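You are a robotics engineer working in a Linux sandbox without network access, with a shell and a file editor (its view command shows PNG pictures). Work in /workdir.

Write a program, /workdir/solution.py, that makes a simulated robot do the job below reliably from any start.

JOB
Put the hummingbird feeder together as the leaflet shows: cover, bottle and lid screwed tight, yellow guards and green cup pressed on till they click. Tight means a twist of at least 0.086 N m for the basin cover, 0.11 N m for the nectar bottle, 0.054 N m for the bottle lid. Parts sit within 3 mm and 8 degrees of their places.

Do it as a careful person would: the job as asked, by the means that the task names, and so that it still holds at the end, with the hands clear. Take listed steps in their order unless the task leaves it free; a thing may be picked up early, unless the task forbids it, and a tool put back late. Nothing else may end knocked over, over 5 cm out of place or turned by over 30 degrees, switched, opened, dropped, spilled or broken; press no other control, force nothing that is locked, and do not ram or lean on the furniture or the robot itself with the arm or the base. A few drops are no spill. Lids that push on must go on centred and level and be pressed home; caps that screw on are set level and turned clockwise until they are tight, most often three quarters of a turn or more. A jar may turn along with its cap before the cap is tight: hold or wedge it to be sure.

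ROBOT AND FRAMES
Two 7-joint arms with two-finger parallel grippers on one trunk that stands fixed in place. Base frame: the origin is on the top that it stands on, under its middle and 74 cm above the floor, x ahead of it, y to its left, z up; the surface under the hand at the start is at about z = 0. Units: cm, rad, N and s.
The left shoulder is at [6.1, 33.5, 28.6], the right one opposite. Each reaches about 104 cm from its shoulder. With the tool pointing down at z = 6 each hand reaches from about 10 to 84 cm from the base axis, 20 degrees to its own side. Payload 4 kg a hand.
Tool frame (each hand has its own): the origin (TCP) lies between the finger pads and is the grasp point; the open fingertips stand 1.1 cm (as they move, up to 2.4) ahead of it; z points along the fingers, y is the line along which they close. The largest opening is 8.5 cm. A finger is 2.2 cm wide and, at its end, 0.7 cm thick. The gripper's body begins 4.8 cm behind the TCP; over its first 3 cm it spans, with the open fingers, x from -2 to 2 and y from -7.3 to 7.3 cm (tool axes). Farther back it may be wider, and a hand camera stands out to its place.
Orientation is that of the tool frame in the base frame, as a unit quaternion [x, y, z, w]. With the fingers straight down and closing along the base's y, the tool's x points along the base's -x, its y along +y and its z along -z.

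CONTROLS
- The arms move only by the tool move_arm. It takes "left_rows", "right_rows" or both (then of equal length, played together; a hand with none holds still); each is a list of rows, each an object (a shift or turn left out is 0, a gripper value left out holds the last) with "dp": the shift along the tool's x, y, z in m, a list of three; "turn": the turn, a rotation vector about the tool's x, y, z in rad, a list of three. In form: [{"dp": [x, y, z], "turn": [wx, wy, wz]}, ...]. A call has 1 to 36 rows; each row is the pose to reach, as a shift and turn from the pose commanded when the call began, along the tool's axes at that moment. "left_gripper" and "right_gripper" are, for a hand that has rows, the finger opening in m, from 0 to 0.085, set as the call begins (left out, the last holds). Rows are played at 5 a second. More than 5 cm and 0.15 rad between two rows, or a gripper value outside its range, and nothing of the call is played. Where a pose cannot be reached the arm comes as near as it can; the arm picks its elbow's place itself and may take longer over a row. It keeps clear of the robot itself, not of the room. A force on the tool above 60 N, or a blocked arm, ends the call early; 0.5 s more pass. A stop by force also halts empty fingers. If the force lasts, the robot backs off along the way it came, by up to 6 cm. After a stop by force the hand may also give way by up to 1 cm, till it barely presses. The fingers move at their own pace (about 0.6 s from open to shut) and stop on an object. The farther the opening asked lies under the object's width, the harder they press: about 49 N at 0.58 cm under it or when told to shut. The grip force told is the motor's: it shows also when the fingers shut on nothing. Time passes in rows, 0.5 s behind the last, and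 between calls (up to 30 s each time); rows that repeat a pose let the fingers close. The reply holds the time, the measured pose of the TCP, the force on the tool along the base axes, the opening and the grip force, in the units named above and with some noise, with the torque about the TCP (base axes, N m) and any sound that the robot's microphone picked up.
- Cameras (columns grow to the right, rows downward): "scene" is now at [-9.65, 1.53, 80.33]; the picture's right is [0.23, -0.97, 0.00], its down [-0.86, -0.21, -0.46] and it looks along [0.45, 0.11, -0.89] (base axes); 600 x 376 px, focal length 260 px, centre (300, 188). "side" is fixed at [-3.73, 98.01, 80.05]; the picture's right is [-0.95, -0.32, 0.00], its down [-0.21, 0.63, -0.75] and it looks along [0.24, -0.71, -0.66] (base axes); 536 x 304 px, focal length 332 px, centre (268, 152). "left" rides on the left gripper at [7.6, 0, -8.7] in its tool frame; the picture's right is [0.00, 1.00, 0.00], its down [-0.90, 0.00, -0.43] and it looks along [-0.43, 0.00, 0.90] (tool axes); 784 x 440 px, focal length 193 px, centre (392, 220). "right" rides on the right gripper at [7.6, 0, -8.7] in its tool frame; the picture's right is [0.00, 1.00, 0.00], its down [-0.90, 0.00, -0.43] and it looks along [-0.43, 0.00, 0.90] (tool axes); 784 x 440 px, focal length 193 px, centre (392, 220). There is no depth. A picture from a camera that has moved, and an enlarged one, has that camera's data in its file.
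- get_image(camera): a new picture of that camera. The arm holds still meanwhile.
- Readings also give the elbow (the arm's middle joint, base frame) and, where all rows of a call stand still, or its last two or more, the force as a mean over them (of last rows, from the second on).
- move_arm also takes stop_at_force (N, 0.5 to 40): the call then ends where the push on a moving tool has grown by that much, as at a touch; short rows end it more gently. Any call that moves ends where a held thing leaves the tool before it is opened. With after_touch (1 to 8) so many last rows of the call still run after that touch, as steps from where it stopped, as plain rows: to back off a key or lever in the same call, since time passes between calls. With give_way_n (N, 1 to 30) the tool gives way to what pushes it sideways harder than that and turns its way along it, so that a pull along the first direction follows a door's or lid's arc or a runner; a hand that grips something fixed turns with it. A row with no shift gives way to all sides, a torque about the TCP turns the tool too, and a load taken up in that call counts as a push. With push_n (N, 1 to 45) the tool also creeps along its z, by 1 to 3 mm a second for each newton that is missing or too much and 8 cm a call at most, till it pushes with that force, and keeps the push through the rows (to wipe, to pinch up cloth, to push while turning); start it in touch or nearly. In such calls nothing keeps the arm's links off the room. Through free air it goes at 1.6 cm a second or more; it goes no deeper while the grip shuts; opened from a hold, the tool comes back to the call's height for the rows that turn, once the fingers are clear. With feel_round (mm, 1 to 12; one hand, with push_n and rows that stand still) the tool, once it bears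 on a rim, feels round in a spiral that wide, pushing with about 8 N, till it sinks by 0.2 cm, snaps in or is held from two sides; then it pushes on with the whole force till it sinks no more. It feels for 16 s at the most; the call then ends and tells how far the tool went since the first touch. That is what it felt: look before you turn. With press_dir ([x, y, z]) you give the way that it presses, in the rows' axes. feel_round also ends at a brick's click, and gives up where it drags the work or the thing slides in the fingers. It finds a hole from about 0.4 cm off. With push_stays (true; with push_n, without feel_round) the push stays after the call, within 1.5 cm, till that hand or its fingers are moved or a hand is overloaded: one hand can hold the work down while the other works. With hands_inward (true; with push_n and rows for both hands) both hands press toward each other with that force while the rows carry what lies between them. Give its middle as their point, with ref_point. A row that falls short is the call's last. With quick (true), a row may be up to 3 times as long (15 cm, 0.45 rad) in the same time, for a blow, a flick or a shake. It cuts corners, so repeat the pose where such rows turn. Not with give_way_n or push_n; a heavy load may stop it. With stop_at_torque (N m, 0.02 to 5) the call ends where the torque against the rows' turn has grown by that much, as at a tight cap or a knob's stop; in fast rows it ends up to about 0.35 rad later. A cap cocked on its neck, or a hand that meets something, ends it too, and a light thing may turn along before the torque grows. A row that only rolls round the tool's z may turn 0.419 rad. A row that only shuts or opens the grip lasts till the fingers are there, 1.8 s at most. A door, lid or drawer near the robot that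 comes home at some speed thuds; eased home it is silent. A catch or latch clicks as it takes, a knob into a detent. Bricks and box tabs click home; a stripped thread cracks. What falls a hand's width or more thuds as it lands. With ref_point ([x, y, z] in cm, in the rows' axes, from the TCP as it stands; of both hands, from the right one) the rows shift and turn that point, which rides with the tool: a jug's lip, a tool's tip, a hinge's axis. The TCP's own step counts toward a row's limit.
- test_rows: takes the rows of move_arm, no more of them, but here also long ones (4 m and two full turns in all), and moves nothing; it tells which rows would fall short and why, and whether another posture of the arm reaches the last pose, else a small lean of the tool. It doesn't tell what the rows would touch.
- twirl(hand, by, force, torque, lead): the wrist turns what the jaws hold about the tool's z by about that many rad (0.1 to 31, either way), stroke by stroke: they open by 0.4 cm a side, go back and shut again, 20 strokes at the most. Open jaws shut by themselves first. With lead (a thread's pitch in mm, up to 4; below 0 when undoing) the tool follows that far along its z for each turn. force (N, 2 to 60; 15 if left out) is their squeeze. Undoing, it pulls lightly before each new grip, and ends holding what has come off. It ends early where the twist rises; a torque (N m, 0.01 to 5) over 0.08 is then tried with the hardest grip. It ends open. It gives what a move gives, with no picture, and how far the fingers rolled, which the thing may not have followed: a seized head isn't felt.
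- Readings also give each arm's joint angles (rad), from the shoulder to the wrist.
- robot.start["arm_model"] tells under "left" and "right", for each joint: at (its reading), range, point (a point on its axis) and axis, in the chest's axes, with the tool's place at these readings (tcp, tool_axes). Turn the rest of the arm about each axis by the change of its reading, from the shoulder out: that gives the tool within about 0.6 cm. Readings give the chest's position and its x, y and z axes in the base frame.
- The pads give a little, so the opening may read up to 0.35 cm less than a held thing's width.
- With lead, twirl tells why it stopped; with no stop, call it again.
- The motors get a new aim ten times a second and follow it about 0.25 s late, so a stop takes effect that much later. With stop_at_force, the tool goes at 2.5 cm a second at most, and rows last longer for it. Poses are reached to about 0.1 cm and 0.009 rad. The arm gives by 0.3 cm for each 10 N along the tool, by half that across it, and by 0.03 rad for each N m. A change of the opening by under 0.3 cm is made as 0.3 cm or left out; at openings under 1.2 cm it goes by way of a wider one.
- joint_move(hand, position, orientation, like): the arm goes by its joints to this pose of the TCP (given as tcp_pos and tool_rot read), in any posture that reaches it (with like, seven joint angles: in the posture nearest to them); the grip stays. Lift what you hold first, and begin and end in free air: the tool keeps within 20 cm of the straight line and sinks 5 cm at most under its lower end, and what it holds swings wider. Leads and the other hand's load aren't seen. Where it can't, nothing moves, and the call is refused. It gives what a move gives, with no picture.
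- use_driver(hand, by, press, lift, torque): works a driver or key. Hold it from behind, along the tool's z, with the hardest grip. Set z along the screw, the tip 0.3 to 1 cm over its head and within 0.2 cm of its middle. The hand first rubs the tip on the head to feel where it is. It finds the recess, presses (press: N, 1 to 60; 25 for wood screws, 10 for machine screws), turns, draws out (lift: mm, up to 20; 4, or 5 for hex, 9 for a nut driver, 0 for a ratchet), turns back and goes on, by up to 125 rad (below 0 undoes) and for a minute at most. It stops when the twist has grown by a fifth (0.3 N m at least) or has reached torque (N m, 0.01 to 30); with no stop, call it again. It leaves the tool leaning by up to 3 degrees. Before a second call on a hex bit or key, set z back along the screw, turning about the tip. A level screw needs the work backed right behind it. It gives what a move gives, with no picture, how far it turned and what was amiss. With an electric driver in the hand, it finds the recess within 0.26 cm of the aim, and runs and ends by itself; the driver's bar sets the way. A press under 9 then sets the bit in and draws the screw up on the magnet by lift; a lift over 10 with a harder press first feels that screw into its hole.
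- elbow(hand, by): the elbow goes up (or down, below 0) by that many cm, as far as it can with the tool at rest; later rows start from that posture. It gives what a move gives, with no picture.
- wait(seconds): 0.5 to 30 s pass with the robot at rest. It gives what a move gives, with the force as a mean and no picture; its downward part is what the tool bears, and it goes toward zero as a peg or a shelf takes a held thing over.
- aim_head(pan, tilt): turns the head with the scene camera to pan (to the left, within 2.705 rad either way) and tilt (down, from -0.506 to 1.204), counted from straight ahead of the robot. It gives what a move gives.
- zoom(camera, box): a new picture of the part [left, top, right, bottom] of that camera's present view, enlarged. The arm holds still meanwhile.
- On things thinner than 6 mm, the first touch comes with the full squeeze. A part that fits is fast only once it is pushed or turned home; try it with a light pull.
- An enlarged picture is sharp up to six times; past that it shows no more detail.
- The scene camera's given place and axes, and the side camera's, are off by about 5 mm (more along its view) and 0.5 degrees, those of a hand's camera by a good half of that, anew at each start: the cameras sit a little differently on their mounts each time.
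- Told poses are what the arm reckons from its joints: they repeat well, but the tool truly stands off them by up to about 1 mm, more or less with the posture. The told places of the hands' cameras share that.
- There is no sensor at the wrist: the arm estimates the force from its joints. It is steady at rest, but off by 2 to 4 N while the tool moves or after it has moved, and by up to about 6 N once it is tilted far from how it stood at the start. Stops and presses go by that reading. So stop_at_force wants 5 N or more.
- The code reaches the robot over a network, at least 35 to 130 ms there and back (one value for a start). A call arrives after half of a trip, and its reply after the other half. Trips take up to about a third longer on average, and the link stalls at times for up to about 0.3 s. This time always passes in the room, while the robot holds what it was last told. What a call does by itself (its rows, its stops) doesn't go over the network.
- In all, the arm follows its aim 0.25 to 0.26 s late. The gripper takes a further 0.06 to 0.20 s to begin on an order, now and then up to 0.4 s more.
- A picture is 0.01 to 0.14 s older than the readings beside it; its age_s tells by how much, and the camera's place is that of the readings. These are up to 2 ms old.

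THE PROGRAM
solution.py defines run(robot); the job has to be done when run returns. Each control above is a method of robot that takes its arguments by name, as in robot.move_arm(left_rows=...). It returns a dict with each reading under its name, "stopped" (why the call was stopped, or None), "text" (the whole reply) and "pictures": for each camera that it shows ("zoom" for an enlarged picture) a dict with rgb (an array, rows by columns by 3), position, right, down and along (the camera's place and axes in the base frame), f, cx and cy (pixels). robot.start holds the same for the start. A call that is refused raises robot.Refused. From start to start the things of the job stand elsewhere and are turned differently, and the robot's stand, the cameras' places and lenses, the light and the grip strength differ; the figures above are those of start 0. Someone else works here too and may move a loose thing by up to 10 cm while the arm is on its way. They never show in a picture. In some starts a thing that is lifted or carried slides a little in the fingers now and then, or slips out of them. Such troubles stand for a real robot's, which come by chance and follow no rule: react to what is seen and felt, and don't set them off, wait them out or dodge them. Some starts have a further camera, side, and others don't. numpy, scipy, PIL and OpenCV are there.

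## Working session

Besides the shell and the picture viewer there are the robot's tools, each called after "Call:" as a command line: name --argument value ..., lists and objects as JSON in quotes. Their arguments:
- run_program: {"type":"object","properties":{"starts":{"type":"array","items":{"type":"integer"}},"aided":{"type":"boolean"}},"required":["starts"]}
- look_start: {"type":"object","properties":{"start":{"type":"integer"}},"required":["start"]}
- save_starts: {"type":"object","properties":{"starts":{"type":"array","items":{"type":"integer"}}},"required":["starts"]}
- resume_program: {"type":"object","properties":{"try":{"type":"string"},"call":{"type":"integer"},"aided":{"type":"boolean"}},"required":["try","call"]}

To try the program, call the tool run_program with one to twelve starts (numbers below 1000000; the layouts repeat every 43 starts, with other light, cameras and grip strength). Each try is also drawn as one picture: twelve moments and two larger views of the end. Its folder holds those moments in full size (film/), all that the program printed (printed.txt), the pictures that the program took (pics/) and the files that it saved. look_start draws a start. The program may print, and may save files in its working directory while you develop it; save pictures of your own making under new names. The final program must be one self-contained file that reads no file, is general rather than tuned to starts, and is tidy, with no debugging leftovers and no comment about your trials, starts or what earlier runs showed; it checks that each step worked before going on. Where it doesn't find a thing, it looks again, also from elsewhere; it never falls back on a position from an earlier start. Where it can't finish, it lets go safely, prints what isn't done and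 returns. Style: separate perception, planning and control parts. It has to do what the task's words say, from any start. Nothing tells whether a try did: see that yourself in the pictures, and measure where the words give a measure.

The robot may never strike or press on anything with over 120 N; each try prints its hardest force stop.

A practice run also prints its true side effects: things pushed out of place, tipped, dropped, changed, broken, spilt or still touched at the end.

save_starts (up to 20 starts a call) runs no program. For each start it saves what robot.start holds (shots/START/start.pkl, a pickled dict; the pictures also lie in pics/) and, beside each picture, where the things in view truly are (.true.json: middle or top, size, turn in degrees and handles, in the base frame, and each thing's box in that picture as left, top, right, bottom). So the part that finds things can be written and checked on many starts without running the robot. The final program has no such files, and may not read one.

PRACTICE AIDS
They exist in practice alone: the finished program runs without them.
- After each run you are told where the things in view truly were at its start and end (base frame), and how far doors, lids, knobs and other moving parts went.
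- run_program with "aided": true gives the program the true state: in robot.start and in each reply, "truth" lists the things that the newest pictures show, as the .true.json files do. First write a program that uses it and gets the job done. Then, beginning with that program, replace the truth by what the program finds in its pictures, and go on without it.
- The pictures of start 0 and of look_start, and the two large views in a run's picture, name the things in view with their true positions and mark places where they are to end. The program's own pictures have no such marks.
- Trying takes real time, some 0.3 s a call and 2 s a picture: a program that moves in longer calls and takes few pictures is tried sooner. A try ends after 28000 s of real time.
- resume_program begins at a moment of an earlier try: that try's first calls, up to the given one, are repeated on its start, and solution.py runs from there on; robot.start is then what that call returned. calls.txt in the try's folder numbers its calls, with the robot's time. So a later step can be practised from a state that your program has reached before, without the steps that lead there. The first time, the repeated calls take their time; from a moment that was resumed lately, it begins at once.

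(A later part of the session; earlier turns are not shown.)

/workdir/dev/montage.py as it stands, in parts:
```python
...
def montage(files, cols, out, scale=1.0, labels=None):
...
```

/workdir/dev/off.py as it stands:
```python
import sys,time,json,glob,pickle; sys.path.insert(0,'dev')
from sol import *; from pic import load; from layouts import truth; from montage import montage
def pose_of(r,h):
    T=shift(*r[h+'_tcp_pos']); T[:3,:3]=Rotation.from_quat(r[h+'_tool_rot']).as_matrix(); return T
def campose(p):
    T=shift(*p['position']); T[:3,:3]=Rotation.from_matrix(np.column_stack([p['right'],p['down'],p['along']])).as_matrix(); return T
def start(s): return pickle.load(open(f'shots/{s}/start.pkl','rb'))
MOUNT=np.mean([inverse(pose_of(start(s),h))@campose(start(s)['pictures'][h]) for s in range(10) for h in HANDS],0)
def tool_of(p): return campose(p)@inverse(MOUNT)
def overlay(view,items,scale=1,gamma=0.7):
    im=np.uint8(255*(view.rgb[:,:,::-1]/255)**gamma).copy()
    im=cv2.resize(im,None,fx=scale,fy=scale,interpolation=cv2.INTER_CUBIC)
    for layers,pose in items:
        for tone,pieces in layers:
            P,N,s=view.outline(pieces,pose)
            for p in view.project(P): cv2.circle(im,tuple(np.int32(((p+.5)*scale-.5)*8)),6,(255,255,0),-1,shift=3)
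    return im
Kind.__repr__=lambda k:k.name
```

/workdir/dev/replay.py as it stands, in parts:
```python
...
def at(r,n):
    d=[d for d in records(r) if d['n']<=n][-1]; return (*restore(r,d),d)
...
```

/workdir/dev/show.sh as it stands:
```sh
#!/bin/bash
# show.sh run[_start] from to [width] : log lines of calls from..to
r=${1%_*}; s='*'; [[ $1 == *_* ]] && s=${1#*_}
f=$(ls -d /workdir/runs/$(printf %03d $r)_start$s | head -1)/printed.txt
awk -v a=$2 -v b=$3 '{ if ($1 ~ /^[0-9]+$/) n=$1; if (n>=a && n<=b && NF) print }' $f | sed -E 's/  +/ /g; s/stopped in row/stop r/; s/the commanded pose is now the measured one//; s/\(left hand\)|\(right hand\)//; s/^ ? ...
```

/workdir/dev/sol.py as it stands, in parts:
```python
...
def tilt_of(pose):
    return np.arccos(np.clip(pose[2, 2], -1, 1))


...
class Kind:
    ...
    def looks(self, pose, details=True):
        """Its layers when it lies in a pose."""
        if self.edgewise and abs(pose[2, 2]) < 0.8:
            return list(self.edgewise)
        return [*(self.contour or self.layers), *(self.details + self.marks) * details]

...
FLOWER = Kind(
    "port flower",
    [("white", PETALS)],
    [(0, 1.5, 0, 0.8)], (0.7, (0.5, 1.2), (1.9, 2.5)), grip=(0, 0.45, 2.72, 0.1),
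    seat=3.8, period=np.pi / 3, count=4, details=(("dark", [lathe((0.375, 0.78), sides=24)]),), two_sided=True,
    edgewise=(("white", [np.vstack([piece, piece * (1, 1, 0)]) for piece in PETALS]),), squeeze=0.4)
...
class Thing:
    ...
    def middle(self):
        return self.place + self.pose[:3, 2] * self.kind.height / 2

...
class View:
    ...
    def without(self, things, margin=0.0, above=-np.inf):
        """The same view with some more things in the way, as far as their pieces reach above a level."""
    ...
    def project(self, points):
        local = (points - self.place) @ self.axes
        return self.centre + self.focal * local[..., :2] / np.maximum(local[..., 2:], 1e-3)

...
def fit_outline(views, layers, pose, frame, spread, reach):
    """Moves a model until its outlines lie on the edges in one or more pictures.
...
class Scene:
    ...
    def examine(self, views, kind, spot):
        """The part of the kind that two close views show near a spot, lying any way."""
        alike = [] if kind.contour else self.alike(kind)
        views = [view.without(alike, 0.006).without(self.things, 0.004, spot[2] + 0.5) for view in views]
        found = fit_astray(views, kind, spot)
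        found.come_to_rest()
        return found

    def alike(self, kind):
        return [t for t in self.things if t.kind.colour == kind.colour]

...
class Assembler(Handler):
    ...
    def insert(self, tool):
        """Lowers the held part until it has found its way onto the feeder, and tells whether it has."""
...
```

```bash
cd /workdir && dev/show.sh 75_221 195 416 170 | grep -v -E '^[0-9]+ \. ' | cut -c1-170 | grep -v -E 'empty_hand|next_move|lies_as' | head -170
```

```text
195 > confirm flower [ 54.29 -17.99] z0.00 y10 t0.0 s1.72 TRUE [54.4,-17.8] y-172.0 t0 z[0.0,0.8]
196 < update 
 flower [ 54.41 -17.89] z0.00 y8 t0.0 s1.72 TRUE [54.4,-17.8] y-172.0 t0 z[0.0,0.8] missing [] 
196 > close_on flower [ 54.41 -17.89] z0.00 y8 t0.0 s1.72 TRUE [54.4,-17.8] y-172.0 t0 z[0.0,0.8] P([0. 0. 2.48] y60)
201 > line_up
202 !! TROUBLE line_up what the right hand held slipped out of it
204 > track_down flower [22.63 22.96] z6.87 y162 t0.3 s1.72 TRUE [23.6,23.5] y-35.0 t90 z[0.0,2.7]
204 > find_feeder
206 < track_feeder True cover [18.8 17.72] z2.58 y58 t0.0 s0.90 TRUE [18.8,17.7] y149.0 t0 z[2.6,5.5] best 0.89 
210 < likely_spots [[23.5,23.3,1.1],[39.9,11.5,6.3],[39.1,8.5,2.3],[23.1,10.5,5.5]] (1.3s cpu)
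214 < examine flower [23.67 23.56] z1.50 y148 t90.0 s0.55 TRUE [23.6,23.5] y-35.0 t90 z[0.0,2.7] 
214 < track_down None flower [23.67 23.56] z1.50 y148 t90.0 s1.72 TRUE [23.6,23.5] y-35.0 t90 z[0.0,2.7] (2.4s cpu)
214 > mount port flower
214 > fetch flower [23.67 23.56] z1.50 y148 t90.0 s1.72 TRUE [23.6,23.5] y-35.0 t90 z[0.0,2.7]
214 > make_room flower [23.67 23.56] z1.50 y148 t90.0 s1.72 TRUE [23.6,23.5] y-35.0 t90 z[0.0,2.7]
214 > shove (right,array([[-0.95,-0.32,-0. ,28.94],
 [-0.32,0.95,0. ,21.14],
 [ 0. ,0. ,-1. ,4.1 ],
 [ 0. ,0. ,0. ,1. ]]),array([-7.49,-2.53,0. ])) 4.00
220 > track_down flower [23.67 23.56] z1.50 y148 t90.0 s1.72 TRUE [22.3,22.6] y-51.0 t0 z[0.0,0.8]
220 > find_feeder
222 < track_feeder True cover [12.57 15.8 ] z2.58 y60 t0.0 s0.90 TRUE [12.5,15.9] y150.0 t0 z[2.6,5.5] best 0.96 
226 < likely_spots [[22.4,22.6,0.7],[40.4,11.3,5.9],[40.8,10.3,5.1],[39.6,8.5,2.3]] (1.3s cpu)
230 < examine flower [22.38 22.59] z0.00 y-171 t0.0 s0.84 TRUE [22.3,22.6] y-51.0 t0 z[0.0,0.8] 
230 < track_down None flower [22.38 22.59] z0.00 y-171 t0.0 s1.72 TRUE [22.3,22.6] y-51.0 t0 z[0.0,0.8] (2.5s cpu)
232 > confirm flower [22.38 22.59] z0.00 y-171 t0.0 s1.72 TRUE [22.3,22.6] y-51.0 t0 z[0.0,0.8]
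233 < update 
 flower [22.34 22.63] z-0.00 y-172 t0.0 s1.72 TRUE [22.3,22.6] y-51.0 t0 z[0.0,0.8] missing [] 
233 > close_on flower [22.34 22.63] z-0.00 y-172 t0.0 s1.72 TRUE [22.3,22.6] y-51.0 t0 z[0.0,0.8] P([-0. 0. 2.48] y-120)
238 > line_up
240 !! TROUBLE line_up what the right hand held slipped out of it
242 > track_down flower [16.46 21.09] z6.86 y-19 t0.1 s1.72 TRUE [16.8,21.3] y-27.0 t97 z[-0.6,3.4]
242 > find_feeder
244 < track_feeder True cover [12.55 15.81] z2.58 y60 t0.0 s0.90 TRUE [12.5,15.9] y150.0 t0 z[2.6,5.5] best 0.94 
248 < likely_spots [[17.0,21.2,1.1],[17.0,23.2,5.1],[8.2,6.8,2.7],[6.8,7.6,2.7]] (1.3s cpu)
252 < examine flower [17.33 21.25] z0.10 y-68 t36.8 s0.56 TRUE [16.8,21.3] y-27.0 t97 z[-0.6,3.4] 
252 < track_down None flower [17.33 21.25] z0.10 y-68 t36.8 s1.72 TRUE [16.8,21.3] y-27.0 t97 z[-0.6,3.4] (2.5s cpu)
252 > mount port flower
252 > fetch flower [17.33 21.25] z0.10 y-68 t36.8 s1.72 TRUE [16.8,21.3] y-27.0 t97 z[-0.6,3.4]
252 > make_room flower [17.33 21.25] z0.10 y-68 t36.8 s1.72 TRUE [16.8,21.3] y-27.0 t97 z[-0.6,3.4]
252 > shove (right,array([[-0.97,0.25,0. ,22.92],
 [ 0.25,0.97,0. ,13.16],
 [ 0. ,0. ,-1. ,4.1 ],
 [ 0. ,0. ,0. ,1. ]]),array([-7.65,1.96,0. ])) 4.00
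258 > track_down flower [17.33 21.25] z0.10 y-68 t36.8 s1.72 TRUE [13.2,20.4] y-67.0 t90 z[-0.6,3.3]
258 > find_feeder
260 < track_feeder True cover [ 6.33 17.41] z2.58 y60 t0.0 s0.90 TRUE [6.3,17.5] y149.0 t0 z[2.6,5.5] best 0.96 
264 < likely_spots [[12.8,20.5,1.1],[-3.4,15.1,2.7],[3.4,26.9,2.7],[7.4,27.9,1.1]] (1.3s cpu)
270 < examine flower [12.94 20.47] z1.86 y124 t68.2 s0.51 TRUE [13.2,20.4] y-67.0 t90 z[-0.6,3.3] 
270 < track_down None flower [12.94 20.47] z1.86 y124 t68.2 s1.72 TRUE [13.2,20.4] y-67.0 t90 z[-0.6,3.3] (2.5s cpu)
270 > make_room flower [12.94 20.47] z1.86 y124 t68.2 s1.72 TRUE [13.2,20.4] y-67.0 t90 z[-0.6,3.3]
270 > shove (right,array([[-0.99,0.12,0. ,16.96],
 [ 0.12,0.99,0. ,16.17],
 [ 0. ,0. ,-1. ,4.1 ],
 [ 0. ,0. ,0. ,1. ]]),array([-7.85,0.92,0. ])) 4.00
275 > track_down flower [12.94 20.47] z1.86 y124 t68.2 s1.72 TRUE [11.3,20.0] y-17.0 t0 z[0.0,0.8]
275 > find_feeder
277 < track_feeder True cover [-0.14 18.1 ] z2.58 y61 t0.0 s0.90 TRUE [-0.1,18.1] y151.0 t0 z[2.6,5.5] best 0.96 
282 < likely_spots [[11.3,19.8,0.7],[2.4,26.6,4.7],[3.2,15.6,0.3],[4.2,17.4,2.3]] (1.3s cpu)
287 < examine flower [11.3 19.93] z0.00 y162 t0.0 s0.71 TRUE [11.3,20.0] y-17.0 t0 z[0.0,0.8] 
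287 < track_down None flower [11.3 19.93] z0.00 y162 t0.0 s1.72 TRUE [11.3,20.0] y-17.0 t0 z[0.0,0.8] (2.8s cpu)
290 > confirm flower [11.3 19.93] z0.00 y162 t0.0 s1.72 TRUE [11.3,20.0] y-17.0 t0 z[0.0,0.8]
291 < update 
 flower [11.35 19.95] z0.00 y162 t0.0 s1.72 TRUE [11.3,20.0] y-17.0 t0 z[0.0,0.8] missing [] 
291 > close_on flower [11.35 19.95] z0.00 y162 t0.0 s1.72 TRUE [11.3,20.0] y-17.0 t0 z[0.0,0.8] P([0. 0. 2.48] y-120)
296 > line_up
296 !! TROUBLE line_up the port flower cant be held over the feeder
296 > set_down P([16. 20. 0.] y60)
299 < fit_held flower [16.02 20.03] z4.97 y60 t0.2 s0.70 TRUE [16.0,20.1] y-120.0 t0 z[5.0,5.8] in tool [-0.01 0. 2.48] was [-0.01 -0. 2.47] rot [-0. 0.02 -0.11] 
299 < fit_held flower [15.95 20.15] z4.81 y60 t0.2 s0.73 TRUE [16.0,20.1] y-120.0 t0 z[5.0,5.8] in tool [-0.15 -0. 2.64] was [-0.01 -0. 2.47] rot [ 0. -0.01 -0.15] 
299 < update [] missing [] 
303 > confirm flower [16. 20.] z0.00 y60 t0.0 s1.72 TRUE [16.0,20.0] y-120.0 t0 z[0.0,0.8]
304 < update 
 flower [15.98 19.95] z0.00 y60 t0.0 s1.72 TRUE [16.0,20.0] y-120.0 t0 z[0.0,0.8] missing [] 
304 > mount port flower
304 > fetch flower [15.98 19.95] z0.00 y60 t0.0 s1.72 TRUE [16.0,20.0] y-120.0 t0 z[0.0,0.8]
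305 > confirm flower [15.98 19.95] z0.00 y60 t0.0 s1.72 TRUE [16.0,20.0] y-120.0 t0 z[0.0,0.8]
306 < update 
 flower [15.96 19.92] z0.00 y60 t0.0 s1.72 TRUE [16.0,20.0] y-120.0 t0 z[0.0,0.8] missing [] 
306 > close_on flower [15.96 19.92] z0.00 y60 t0.0 s1.72 TRUE [16.0,20.0] y-120.0 t0 z[0.0,0.8] P([0. 0. 2.48] y-120)
311 > line_up
311 !! TROUBLE line_up the port flower cant be held over the feeder
311 > set_down P([16. 20. 0.] y180)
313 < fit_held flower [15.97 19.95] z4.98 y-180 t0.2 s0.54 TRUE [16.0,20.0] y0.0 t0 z[5.0,5.8] in tool [-0.07 0.01 2.57] was [-0.01 0. 2.57] rot [-0. 0.03 0.08] 
313 < fit_held flower [15.93 19.88] z4.88 y-180 t0.2 s0.55 TRUE [16.0,20.0] y0.0 t0 z[5.0,5.8] in tool [-0.15 0.01 2.67] was [-0.01 0. 2.57] rot [-0. 0.01 0.12] 
313 < update [] missing [] 
317 > confirm flower [16. 20.] z0.00 y180 t0.0 s1.72 TRUE [16.0,20.1] y0.0 t0 z[0.0,0.8]
318 < update 
 flower [16.03 20.06] z-0.00 y180 t0.0 s1.72 TRUE [16.0,20.1] y0.0 t0 z[0.0,0.8] missing [] 
318 > mount port flower
318 > fetch flower [16.03 20.06] z-0.00 y180 t0.0 s1.72 TRUE [16.0,20.1] y0.0 t0 z[0.0,0.8]
319 > confirm flower [16.03 20.06] z-0.00 y180 t0.0 s1.72 TRUE [16.0,20.1] y0.0 t0 z[0.0,0.8]
320 < update 
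 flower [16.04 20.04] z-0.00 y180 t0.0 s1.72 TRUE [16.0,20.1] y0.0 t0 z[0.0,0.8] missing [] 
320 > close_on flower [16.04 20.04] z-0.00 y180 t0.0 s1.72 TRUE [16.0,20.1] y0.0 t0 z[0.0,0.8] P([0. 0. 2.48] y-120)
325 > line_up
325 !! TROUBLE line_up the port flower cant be held over the feeder
325 > set_down P([16. 20. 0.] y60)
327 < fit_held flower [16.06 19.99] z5.02 y60 t0.2 s0.74 TRUE [16.0,20.0] y-120.0 t0 z[5.0,5.8] in tool [0.01 0.01 2.48] was [-0.05 -0. 2.48] rot [-0. -0.04 -0.13] 
327 < fit_held flower [15.99 20.1 ] z4.86 y60 t0.3 s0.73 TRUE [16.0,20.0] y-120.0 t0 z[5.0,5.8] in tool [-0.12 0.01 2.64] was [-0.05 -0. 2.48] rot [ 0. -0.04 -0.18] 
327 < update [] missing [] 
331 > confirm flower [16. 20.] z0.00 y60 t0.0 s1.72 TRUE [16.1,20.0] y-120.0 t0 z[0.0,0.8]
332 < update 
 flower [16.09 19.96] z-0.00 y60 t0.0 s1.72 TRUE [16.1,20.0] y-120.0 t0 z[0.0,0.8] missing [] 
332 > mount port flower
332 > fetch flower [16.09 19.96] z-0.00 y60 t0.0 s1.72 TRUE [16.1,20.0] y-120.0 t0 z[0.0,0.8]
333 > confirm flower [16.09 19.96] z-0.00 y60 t0.0 s1.72 TRUE [16.1,20.0] y-120.0 t0 z[0.0,0.8]
334 < update 
 flower [16.08 19.94] z-0.00 y60 t0.0 s1.72 TRUE [16.1,20.0] y-120.0 t0 z[0.0,0.8] missing [] 
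334 > close_on flower [16.08 19.94] z-0.00 y60 t0.0 s1.72 TRUE [16.1,20.0] y-120.0 t0 z[0.0,0.8] P([-0. 0. 2.48] y-120)
339 > line_up
339 !! TROUBLE line_up the port flower cant be held over the feeder
339 > set_down P([16. 20. 0.] y180)
341 < fit_held flower [15.99 19.82] z5.01 y-180 t0.1 s0.56 TRUE [16.0,19.9] y0.0 t0 z[5.0,5.8] in tool [-0.06 0.02 2.52] was [0.08 0. 2.52] rot [-0. 0.02 0.02] 
341 < fit_held flower [16. 19.83] z5.03 y-180 t0.1 s0.56 TRUE [16.0,19.9] y0.0 t0 z[5.0,5.8] in tool [-0.05 0.02 2.5 ] was [0.08 0. 2.52] rot [-0. 0.04 0.01] 
341 < update [] missing [] 
345 > confirm flower [16. 20.] z0.00 y180 t0.0 s1.72 TRUE [16.0,20.1] y0.0 t0 z[0.0,0.8]
346 < update 
 flower [16.05 20.09] z0.00 y180 t0.0 s1.72 TRUE [16.0,20.1] y0.0 t0 z[0.0,0.8] missing [] 
346 > mount port flower
346 > fetch flower [16.05 20.09] z0.00 y180 t0.0 s1.72 TRUE [16.0,20.1] y0.0 t0 z[0.0,0.8]
347 > confirm flower [16.05 20.09] z0.00 y180 t0.0 s1.72 TRUE [16.0,20.1] y0.0 t0 z[0.0,0.8]
348 < update 
 flower [16.04 20.08] z0.00 y180 t0.0 s1.72 TRUE [16.0,20.1] y0.0 t0 z[0.0,0.8] missing [] 
348 > close_on flower [16.04 20.08] z0.00 y180 t0.0 s1.72 TRUE [16.0,20.1] y0.0 t0 z[0.0,0.8] P([0. 0. 2.48] y-120)
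353 > line_up
353 !! TROUBLE line_up the port flower cant be held over the feeder
353 > set_down P([16. 20. 0.] y180)
355 < fit_held flower [15.95 19.86] z4.97 y-180 t0.1 s0.55 TRUE [15.9,19.9] y0.0 t0 z[5.0,5.8] in tool [-0.06 0.01 2.58] was [-0.03 0. 2.57] rot [ 0. 0.03 -0.02] 
355 < fit_held flower [15.89 19.78] z4.84 y-180 t0.1 s0.55 TRUE [15.9,19.9] y0.0 t0 z[5.0,5.8] in tool [-0.17 0. 2.7 ] was [-0.03 0. 2.57] rot [0. 0.01 0.05] 
355 < update [] missing [] 
359 > confirm flower [16. 20.] z0.00 y180 t0.0 s1.72 TRUE [16.0,20.1] y0.0 t0 z[0.0,0.8]
360 < update 
 flower [16.04 20.08] z0.00 y179 t0.0 s1.72 TRUE [16.0,20.1] y0.0 t0 z[0.0,0.8] missing [] 
360 > mount port flower
360 > fetch flower [16.04 20.08] z0.00 y179 t0.0 s1.72 TRUE [16.0,20.1] y0.0 t0 z[0.0,0.8]
361 > confirm flower [16.04 20.08] z0.00 y179 t0.0 s1.72 TRUE [16.0,20.1] y0.0 t0 z[0.0,0.8]
362 < update 
 flower [16.05 20.07] z0.00 y179 t0.0 s1.72 TRUE [16.0,20.1] y0.0 t0 z[0.0,0.8] missing [] 
362 > close_on flower [16.05 20.07] z0.00 y179 t0.0 s1.72 TRUE [16.0,20.1] y0.0 t0 z[0.0,0.8] P([ 0. -0. 2.48] y-120)
367 > line_up
367 !! TROUBLE line_up the port flower cant be held over the feeder
367 > set_down P([16. 20. 0.] y180)
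369 < fit_held flower [16.02 19.94] z4.99 y-180 t0.5 s0.52 TRUE [16.0,20.0] y0.0 t0 z[5.0,5.8] in tool [-0.07 0.01 2.5 ] was [-0.02 -0. 2.5 ] rot [ 0. 0.04 -0.05] 
369 < fit_held flower [15.98 19.88] z4.90 y-180 t0.5 s0.55 TRUE [16.0,20.0] y0.0 t0 z[5.0,5.8] in tool [-0.14 0.01 2.59] was [-0.02 -0. 2.5 ] rot [0. 0.02 0. ] 
369 < update [] missing [] 
373 > confirm flower [16. 20.] z0.00 y180 t0.0 s1.72 TRUE [16.1,20.1] y0.0 t0 z[0.0,0.8]
374 < update 
 flower [16.08 20.07] z0.00 y179 t0.0 s1.72 TRUE [16.1,20.1] y0.0 t0 z[0.0,0.8] missing [] 
374 > mount port flower
374 > fetch flower [16.08 20.07] z0.00 y179 t0.0 s1.72 TRUE [16.1,20.1] y0.0 t0 z[0.0,0.8]
375 > confirm flower [16.08 20.07] z0.00 y179 t0.0 s1.72 TRUE [16.1,20.1] y0.0 t0 z[0.0,0.8]
376 < update 
 flower [16.1 20.08] z0.00 y179 t0.0 s1.72 TRUE [16.1,20.1] y0.0 t0 z[0.0,0.8] missing [] 
376 > close_on flower [16.1 20.08] z0.00 y179 t0.0 s1.72 TRUE [16.1,20.1] y0.0 t0 z[0.0,0.8] P([0. 0. 2.48] y-120)
381 > line_up
381 !! TROUBLE line_up the port flower cant be held over the feeder
381 > set_down P([16. 20. 0.] y120)
383 < fit_held flower [15.98 19.96] z5.00 y120 t0.2 s0.81 TRUE [16.0,20.0] y-60.0 t0 z[5.0,5.8] in tool [-0.06 0.02 2.55] was [-0.04 -0. 2.54] rot [-0. 0.06 -0.12] 
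383 < fit_held flower [15.75 19.96] z4.72 y120 t0.2 s0.89 TRUE [16.0,20.0] y-60.0 t0 z[5.0,5.8] in tool [-0.29 0.01 2.83] was [-0.04 -0. 2.54] rot [-0.01 0.06 -0.03] 
383 < update [] missing [] 
387 > confirm flower [16. 20.] z0.00 y120 t0.0 s1.72 TRUE [16.0,20.1] y-60.0 t0 z[0.0,0.8]
388 < update 
 flower [16.08 19.99] z0.00 y120 t0.0 s1.72 TRUE [16.0,20.1] y-60.0 t0 z[0.0,0.8] missing [] 
388 > mount port flower
388 > fetch flower [16.08 19.99] z0.00 y120 t0.0 s1.72 TRUE [16.0,20.1] y-60.0 t0 z[0.0,0.8]
389 > confirm flower [16.08 19.99] z0.00 y120 t0.0 s1.72 TRUE [16.0,20.1] y-60.0 t0 z[0.0,0.8]
390 < update 
 flower [16.09 20.01] z0.00 y120 t0.0 s1.72 TRUE [16.0,20.1] y-60.0 t0 z[0.0,0.8] missing [] 
390 > close_on flower [16.09 20.01] z0.00 y120 t0.0 s1.72 TRUE [16.0,20.1] y-60.0 t0 z[0.0,0.8] P([0. 0. 2.48] y-120)
```

View /workdir/view/m.png

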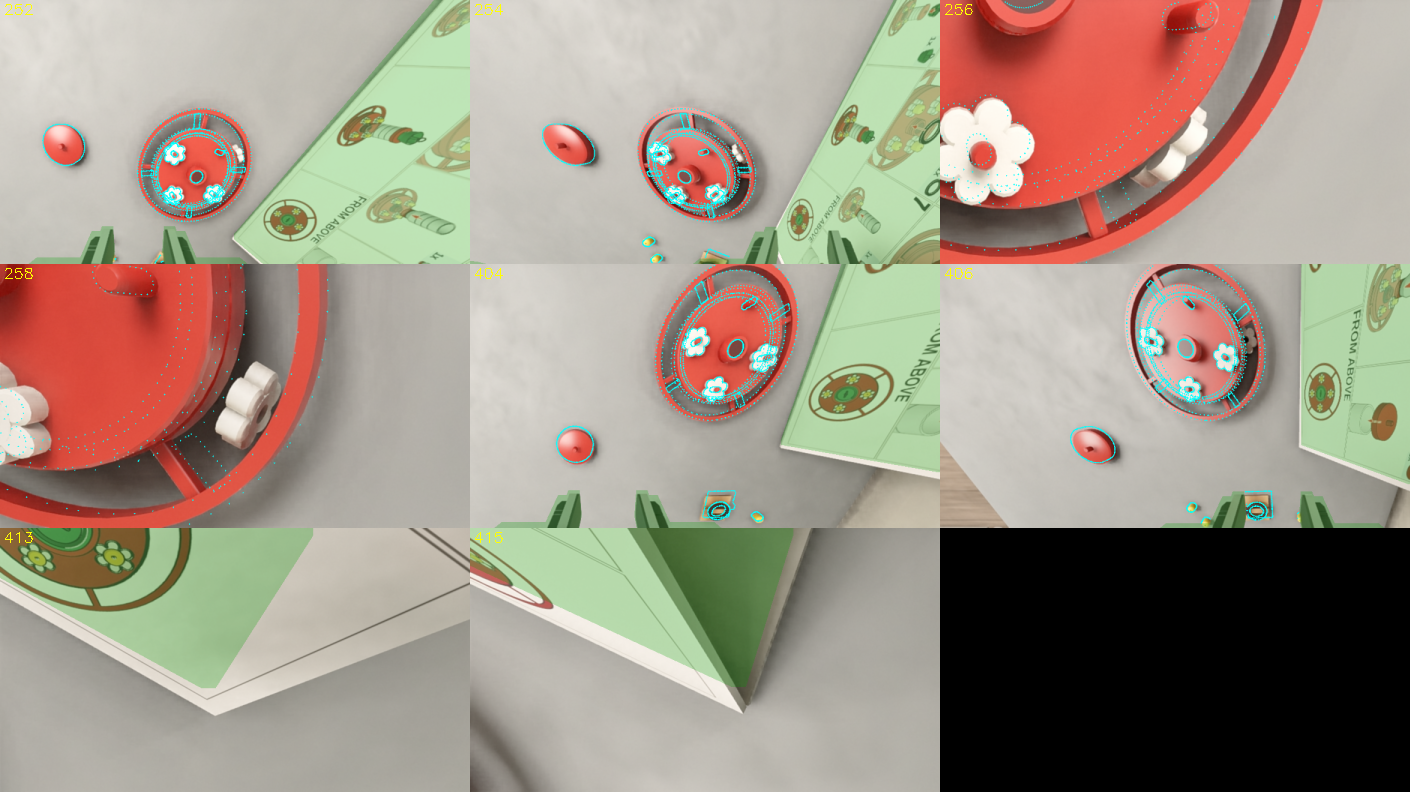

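```bash
cd /workdir && cat src/50_control.py
```

```text
# ======================================================================================
# Control: the link to the robot, the arms and the cameras
# ======================================================================================

class Trouble(Exception):
    """A step did not work out."""


class Refusal(Trouble):
    """The robot would not do what it was asked, or there is no way to do it."""


class Slip(Trouble):
    """What a hand held has left it."""


class Impasse(Trouble):
    """Trying again would do harm."""


class Link:
    """Calls the robot, and keeps its latest readings and a count of the clicks that it heard."""

    def __init__(self, robot):
        self.robot, self.readings = robot, dict(robot.start)
        self.clicks = 0

    def call(self, control, **arguments):
        try:
            reply = getattr(self.robot, control)(**arguments)
        except self.robot.Refused as refusal:
            raise Refusal(f"{control} was refused: {refusal}") from refusal
        self.readings.update(reply)
        self.clicks += any(line.startswith("heard") and ("snap" in line or "click" in line)
                           for line in reply["text"].splitlines())
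        return reply


class Arm:
    """The motions of one arm."""

    def __init__(self, link, hand):
        self.link, self.hand = link, hand
        self.kinematics = Kinematics(link.readings["arm_model"][hand], shift(*link.readings["chest position"]))
        self.bumps, self.carrying = [], False

    def reading(self, name):
        return np.array(self.link.readings[f"{self.hand}_{name}"], float)

    @property
    def pose(self):
        pose = shift(*self.reading("tcp_pos"))
        pose[:3, :3] = Rotation.from_quat(self.reading("tool_rot")).as_matrix()
        return pose

    @property
    def joints(self):
        return self.reading("joint angles")

    @property
    def opening(self):
        return float(self.reading("grip_width"))

    def step_to(self, pose):
        """The shift and the turn from the tool to a pose, along the tool's axes."""
        way = inverse(self.pose) @ pose
        return np.append(way[:3, 3], rotation_vector(way))

    def rows(self, steps):
        return {f"{self.hand}_rows": [{"dp": (step[:3] / 100).tolist(), "turn": step[3:].tolist()} for step in steps]}

    def aim(self, posture, pose):
        return {"hand": self.hand, "position": pose[:3, 3].tolist(), "like": posture.tolist(),
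                "orientation": Rotation.from_matrix(pose[:3, :3]).as_quat().tolist()}

    def move(self, control, **arguments):
        """Makes a move and tells whether it was stopped. An arm that meets the room goes back."""
        posture, pose = self.joints, self.pose
        reply = self.link.call(control, **arguments)
        if "leant on" in reply["text"] or "outside" in (reply["stopped"] or ""):
            self.bumps.append(self.joints)
            if control == "joint_move":
                self.link.call(control, **self.aim(posture, pose))
            else:
                self.link.call(control, **self.rows(np.outer(np.arange(1, 25) / 24, self.step_to(pose))))
            raise Trouble(f"the {self.hand} arm met something")
        if self.carrying and "left the tool" in (reply["stopped"] or ""):
            self.carrying = False
            raise Slip(f"what the {self.hand} hand held slipped out of it")
        return bool(reply["stopped"])

    def play(self, steps, opening=None, **options):
        """Plays rows of (shift, turn) and tells whether they were stopped."""
        if opening is not None:
            options[f"{self.hand}_gripper"] = float(np.clip(opening, 0, FULL_OPENING)) / 100
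        return self.move("move_arm", **self.rows(steps), **options)

    def stay(self, rows, **options):
        return self.play(np.zeros((rows, 6)), **options)

    def glide(self, pose, pace=2.5, **options):
        """Goes straight to a pose, by about pace a row."""
        step = self.step_to(pose)
        rows = min(36, 1 + int(max(norm(step[:3]) / pace, norm(step[3:]) / 0.13)))
        return self.play(np.outer(np.arange(1, rows + 1) / rows, step), **options)

    def feel_to(self, pose, pace=0.4, force=8.0):
        """Goes straight toward a pose until it touches something, and tells how far it fell short.
        The force reading is coarse, so a touch counts only if it repeats."""
        short = np.inf
        for _ in range(4):
            stopped = self.glide(pose, pace, stop_at_force=force)
            before, short = short, norm(self.step_to(pose)[:3])
            if not stopped or before - short < 0.15:
                break
        return short

    def settle(self, pose, lead):
        """Brings the point at lead ahead of the TCP finely into place. The joints stick a little,
        so each correction comes with a dwindling wobble."""
        self.glide(pose, 1.0)
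        for attempt in range(10):
            step = self.step_to(pose)
            if norm((step[:3] + np.cross(step[3:], lead * UP))[:2]) < 0.035 + 0.003 * attempt * np.sqrt(lead):
                return
            wobble = [0.06 * (4 - i) * heading(2.1 * i + attempt) for i in range(5)]
            self.play(step / 2 + np.pad(wobble, ((0, 0), (0, 3))))

    def roll(self, angle, pace, pause=0, **options):
        rows = 1 + int(abs(angle) / pace)
        angles = np.append(np.zeros(pause), np.arange(1, rows + 1) / rows * angle)
        return self.play(np.outer(angles, np.eye(6)[5]), **options)

    def swing(self, posture, pose=None):
        """Goes by the joints to a posture, or to a pose near it. If the robot finds no way,
        it goes in halves, and short pieces in a straight line."""
        pose = self.kinematics.forward(posture)[0][0] if pose is None else pose
        try:
            self.move("joint_move", **self.aim(posture, pose))
        except Refusal:
            before = np.abs(posture - self.joints).max()
            if before < 0.4:
                self.glide(pose)
                if norm(self.step_to(pose)[:3]) > 1:
                    raise
            else:
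                self.swing((self.joints + posture) / 2)
                if np.abs(posture - self.joints).max() > 0.8 * before:
                    raise
                self.swing(posture, pose)

    def grip(self, opening):
        if abs(opening - self.opening) > 0.3:
            self.stay(2 + int(abs(opening - self.opening) / 1.5), opening=opening)

    def ease_off(self):
        self.stay(3, push_n=3)


class Eyes:
    """Takes pictures, and makes views of them in which the robot and the leaflet are in the way."""

    def __init__(self, link, arms, scene):
        self.link, self.arms, self.scene = link, arms, scene
        pictures = link.readings["pictures"]
        self.sizes = {camera: np.array(pictures[camera]["rgb"].shape[1::-1])
                      for camera in ("scene", *HANDS, "side") if camera in pictures}
        self.lenses = {hand: View(pictures[hand]).moved(inverse(arms[hand].pose)) for hand in HANDS}
        self.mounts = {}

    def zoom(self, camera, low, high):
        frame = [int(value) for value in (*low, *high)]
        return self.link.call("zoom", camera=camera, box=frame)["pictures"]["zoom"]

    def zoom_on(self, hand, points):
        """A picture from a hand that frames some points, given in the tool frame."""
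        size, pixels = self.sizes[hand], self.lenses[hand].project(points)
        low = np.clip(pixels.min(axis=0), 0, size - 60)
        return self.zoom(hand, low, np.clip(pixels.max(axis=0), low + 60, size))

    def calibrate(self, hand):
        """Learns from its view of the open fingers where on the hand the camera really sits."""
        arm = self.arms[hand]
        if hand in self.mounts:
            return
        opening = arm.opening
        arm.grip(FULL_OPENING)
        view = View(self.zoom_on(hand, np.vstack(pad_linings(FULL_OPENING + 1.5)) * (2, 1, 1)))
        offset = fit_pads(view, arm.pose, arm.opening)
        if offset is not None:
            self.mounts[hand] = apply(inverse(arm.pose), view.place)[0] - offset
        arm.grip(opening)

    def view_of(self, camera, picture):
        view, robot = View(picture), list(TRUNK[:3])
        for hand, arm in self.arms.items():
            robot += arm.kinematics.capsules(arm.joints)[:1 if hand == camera else None]
            if hand == camera:
                view.place = apply(arm.pose, self.mounts.get(hand, self.lenses[hand].place))[0]
                view.hide(gripper_pieces(arm.opening), arm.pose, 0.003 if hand in self.mounts else 0.03)
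        view.hide([capsule_piece(*capsule) for capsule in robot])
        self.scene.hide_leaflet(view)
        return view

    def frame(self, hand, points):
        """A close view of some points."""
        return self.view_of(hand, self.zoom_on(hand, apply(inverse(self.arms[hand].pose), points)))

    def look(self, hand, middle, radius, height=3.0):
        """A close view of an upright cylinder of space."""
        return self.frame(hand, lathe((radius, 0), (radius, height), at=middle, sides=12))

    def glance(self, camera):
        return self.view_of(camera, self.link.call("get_image", camera=camera)["pictures"][camera])

    def panorama(self, camera, whole):
        """The table as far as a camera's whole view shows it, pieced together from four enlarged pictures."""
        points = apply(self.scene.table, level_grid(np.linspace(-1, 1, 41), 0).reshape(-1, 3) * (*TABLE_HALVES, 0))
        pixels = whole.project(points[whole.depth(points) > 1])
        pixels = pixels[whole.shows(pixels)]
        if len(pixels) < 20:
            return whole
        low = np.maximum(pixels.min(axis=0) - 8, 0).astype(int)
        half = (np.minimum(pixels.max(axis=0) + 8, self.sizes[camera]).astype(int) - low) // 2
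        tiles = [self.zoom(camera, low + half * at, low + half * at + half) for at in np.ndindex(2, 2)]
        centres = np.array([(tile["cx"], tile["cy"]) for tile in tiles])
        corners, size = np.int32(np.rint(centres[0] - centres)), self.sizes[camera]
        rgb = np.zeros((*(corners[-1] + size)[::-1], 3), np.float32)
        for tile, (x, y) in zip(tiles, corners):
            middle = whole.centre + (size / 2 - (tile["cx"], tile["cy"])) * whole.focal / tile["f"]
            part = cv2.getRectSubPix(whole.rgb, tuple(np.int32(size * whole.focal / tile["f"])), tuple(middle))
            rgb[y:y + size[1], x:x + size[0]] = tile["rgb"] * part.mean(axis=(0, 1)) / tile["rgb"].mean(axis=(0, 1))
        return self.view_of(camera, {**tiles[0], "rgb": rgb})
```

```bash
cd /workdir && cat > /tmp/a.py <<'EOF'
import sys; sys.path.insert(0,'dev')
from replay import *
ims=[]
for r,ns,spot in (('75_213',(256,258),(65.7,-12.2,1.1)),('75_221',(212,214),(23.5,23.3,1.1)),('75_221',(250,252),(17.0,21.2,1.1)),('75_221',(267,270),(12.8,20.5,1.1))):
    vs=[at(r,n) for n in ns]; sc=vs[-1][1]; spot=np.array(spot)
    f=sc.examine([v[0] for v in vs],FLOWER,spot); print(r,ns,f.middle.round(2),np.degrees(tilt_of(f.pose)).round(),round(f.score,2))
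    views=[v[0].without(sc.alike(FLOWER),0.006).without(sc.things,0.004,spot[2]+0.5) for v in vs]
    fit=fit_outline(views,FLOWER.looks(f.pose),f.pose,f.pose,(1,1,1,.5,.5,.3),0.3); print(fit.seen.round(2),fit.support.round(2),fit.exactness.round(2))
    for v in views:
        im=overlay(v,[(FLOWER.looks(f.pose),f.pose)],2); m=cv2.resize(v.clear,None,fx=2,fy=2,interpolation=cv2.INTER_NEAREST)==0
        im[m]=(im[m]*0.75+np.array([0,50,0])*0.8).astype(np.uint8)
        c=(v.project(f.middle)*2).astype(int); im=np.pad(im,((200,200),(200,200),(0,0)))[c[1]:c[1]+400,c[0]:c[0]+400]; ims.append(im)
montage(ims,4,'view/m.png',0.85)
EOF
python3 /tmp/a.py
```

```text
75_213 (256, 258) [ 65.79 -11.93   1.5 ] 90.0 0.37
[0.37 0.54] [0.74 0.73] [0.43 0.37]
75_221 (212, 214) [23.66 23.51  1.5 ] 90.0 0.55
[0.84 0.18] [0.75 0.78] [0.51 0.48]
75_221 (250, 252) [17.32 21.25  0.42] 37.0 0.54
[0.33 0.2 ] [0.63 0.7 ] [0.39 0.42]
75_221 (267, 270) [12.95 20.42  2.01] 68.0 0.54
[0.06 0.59] [0.83 0.94] [0.63 0.7 ]
```

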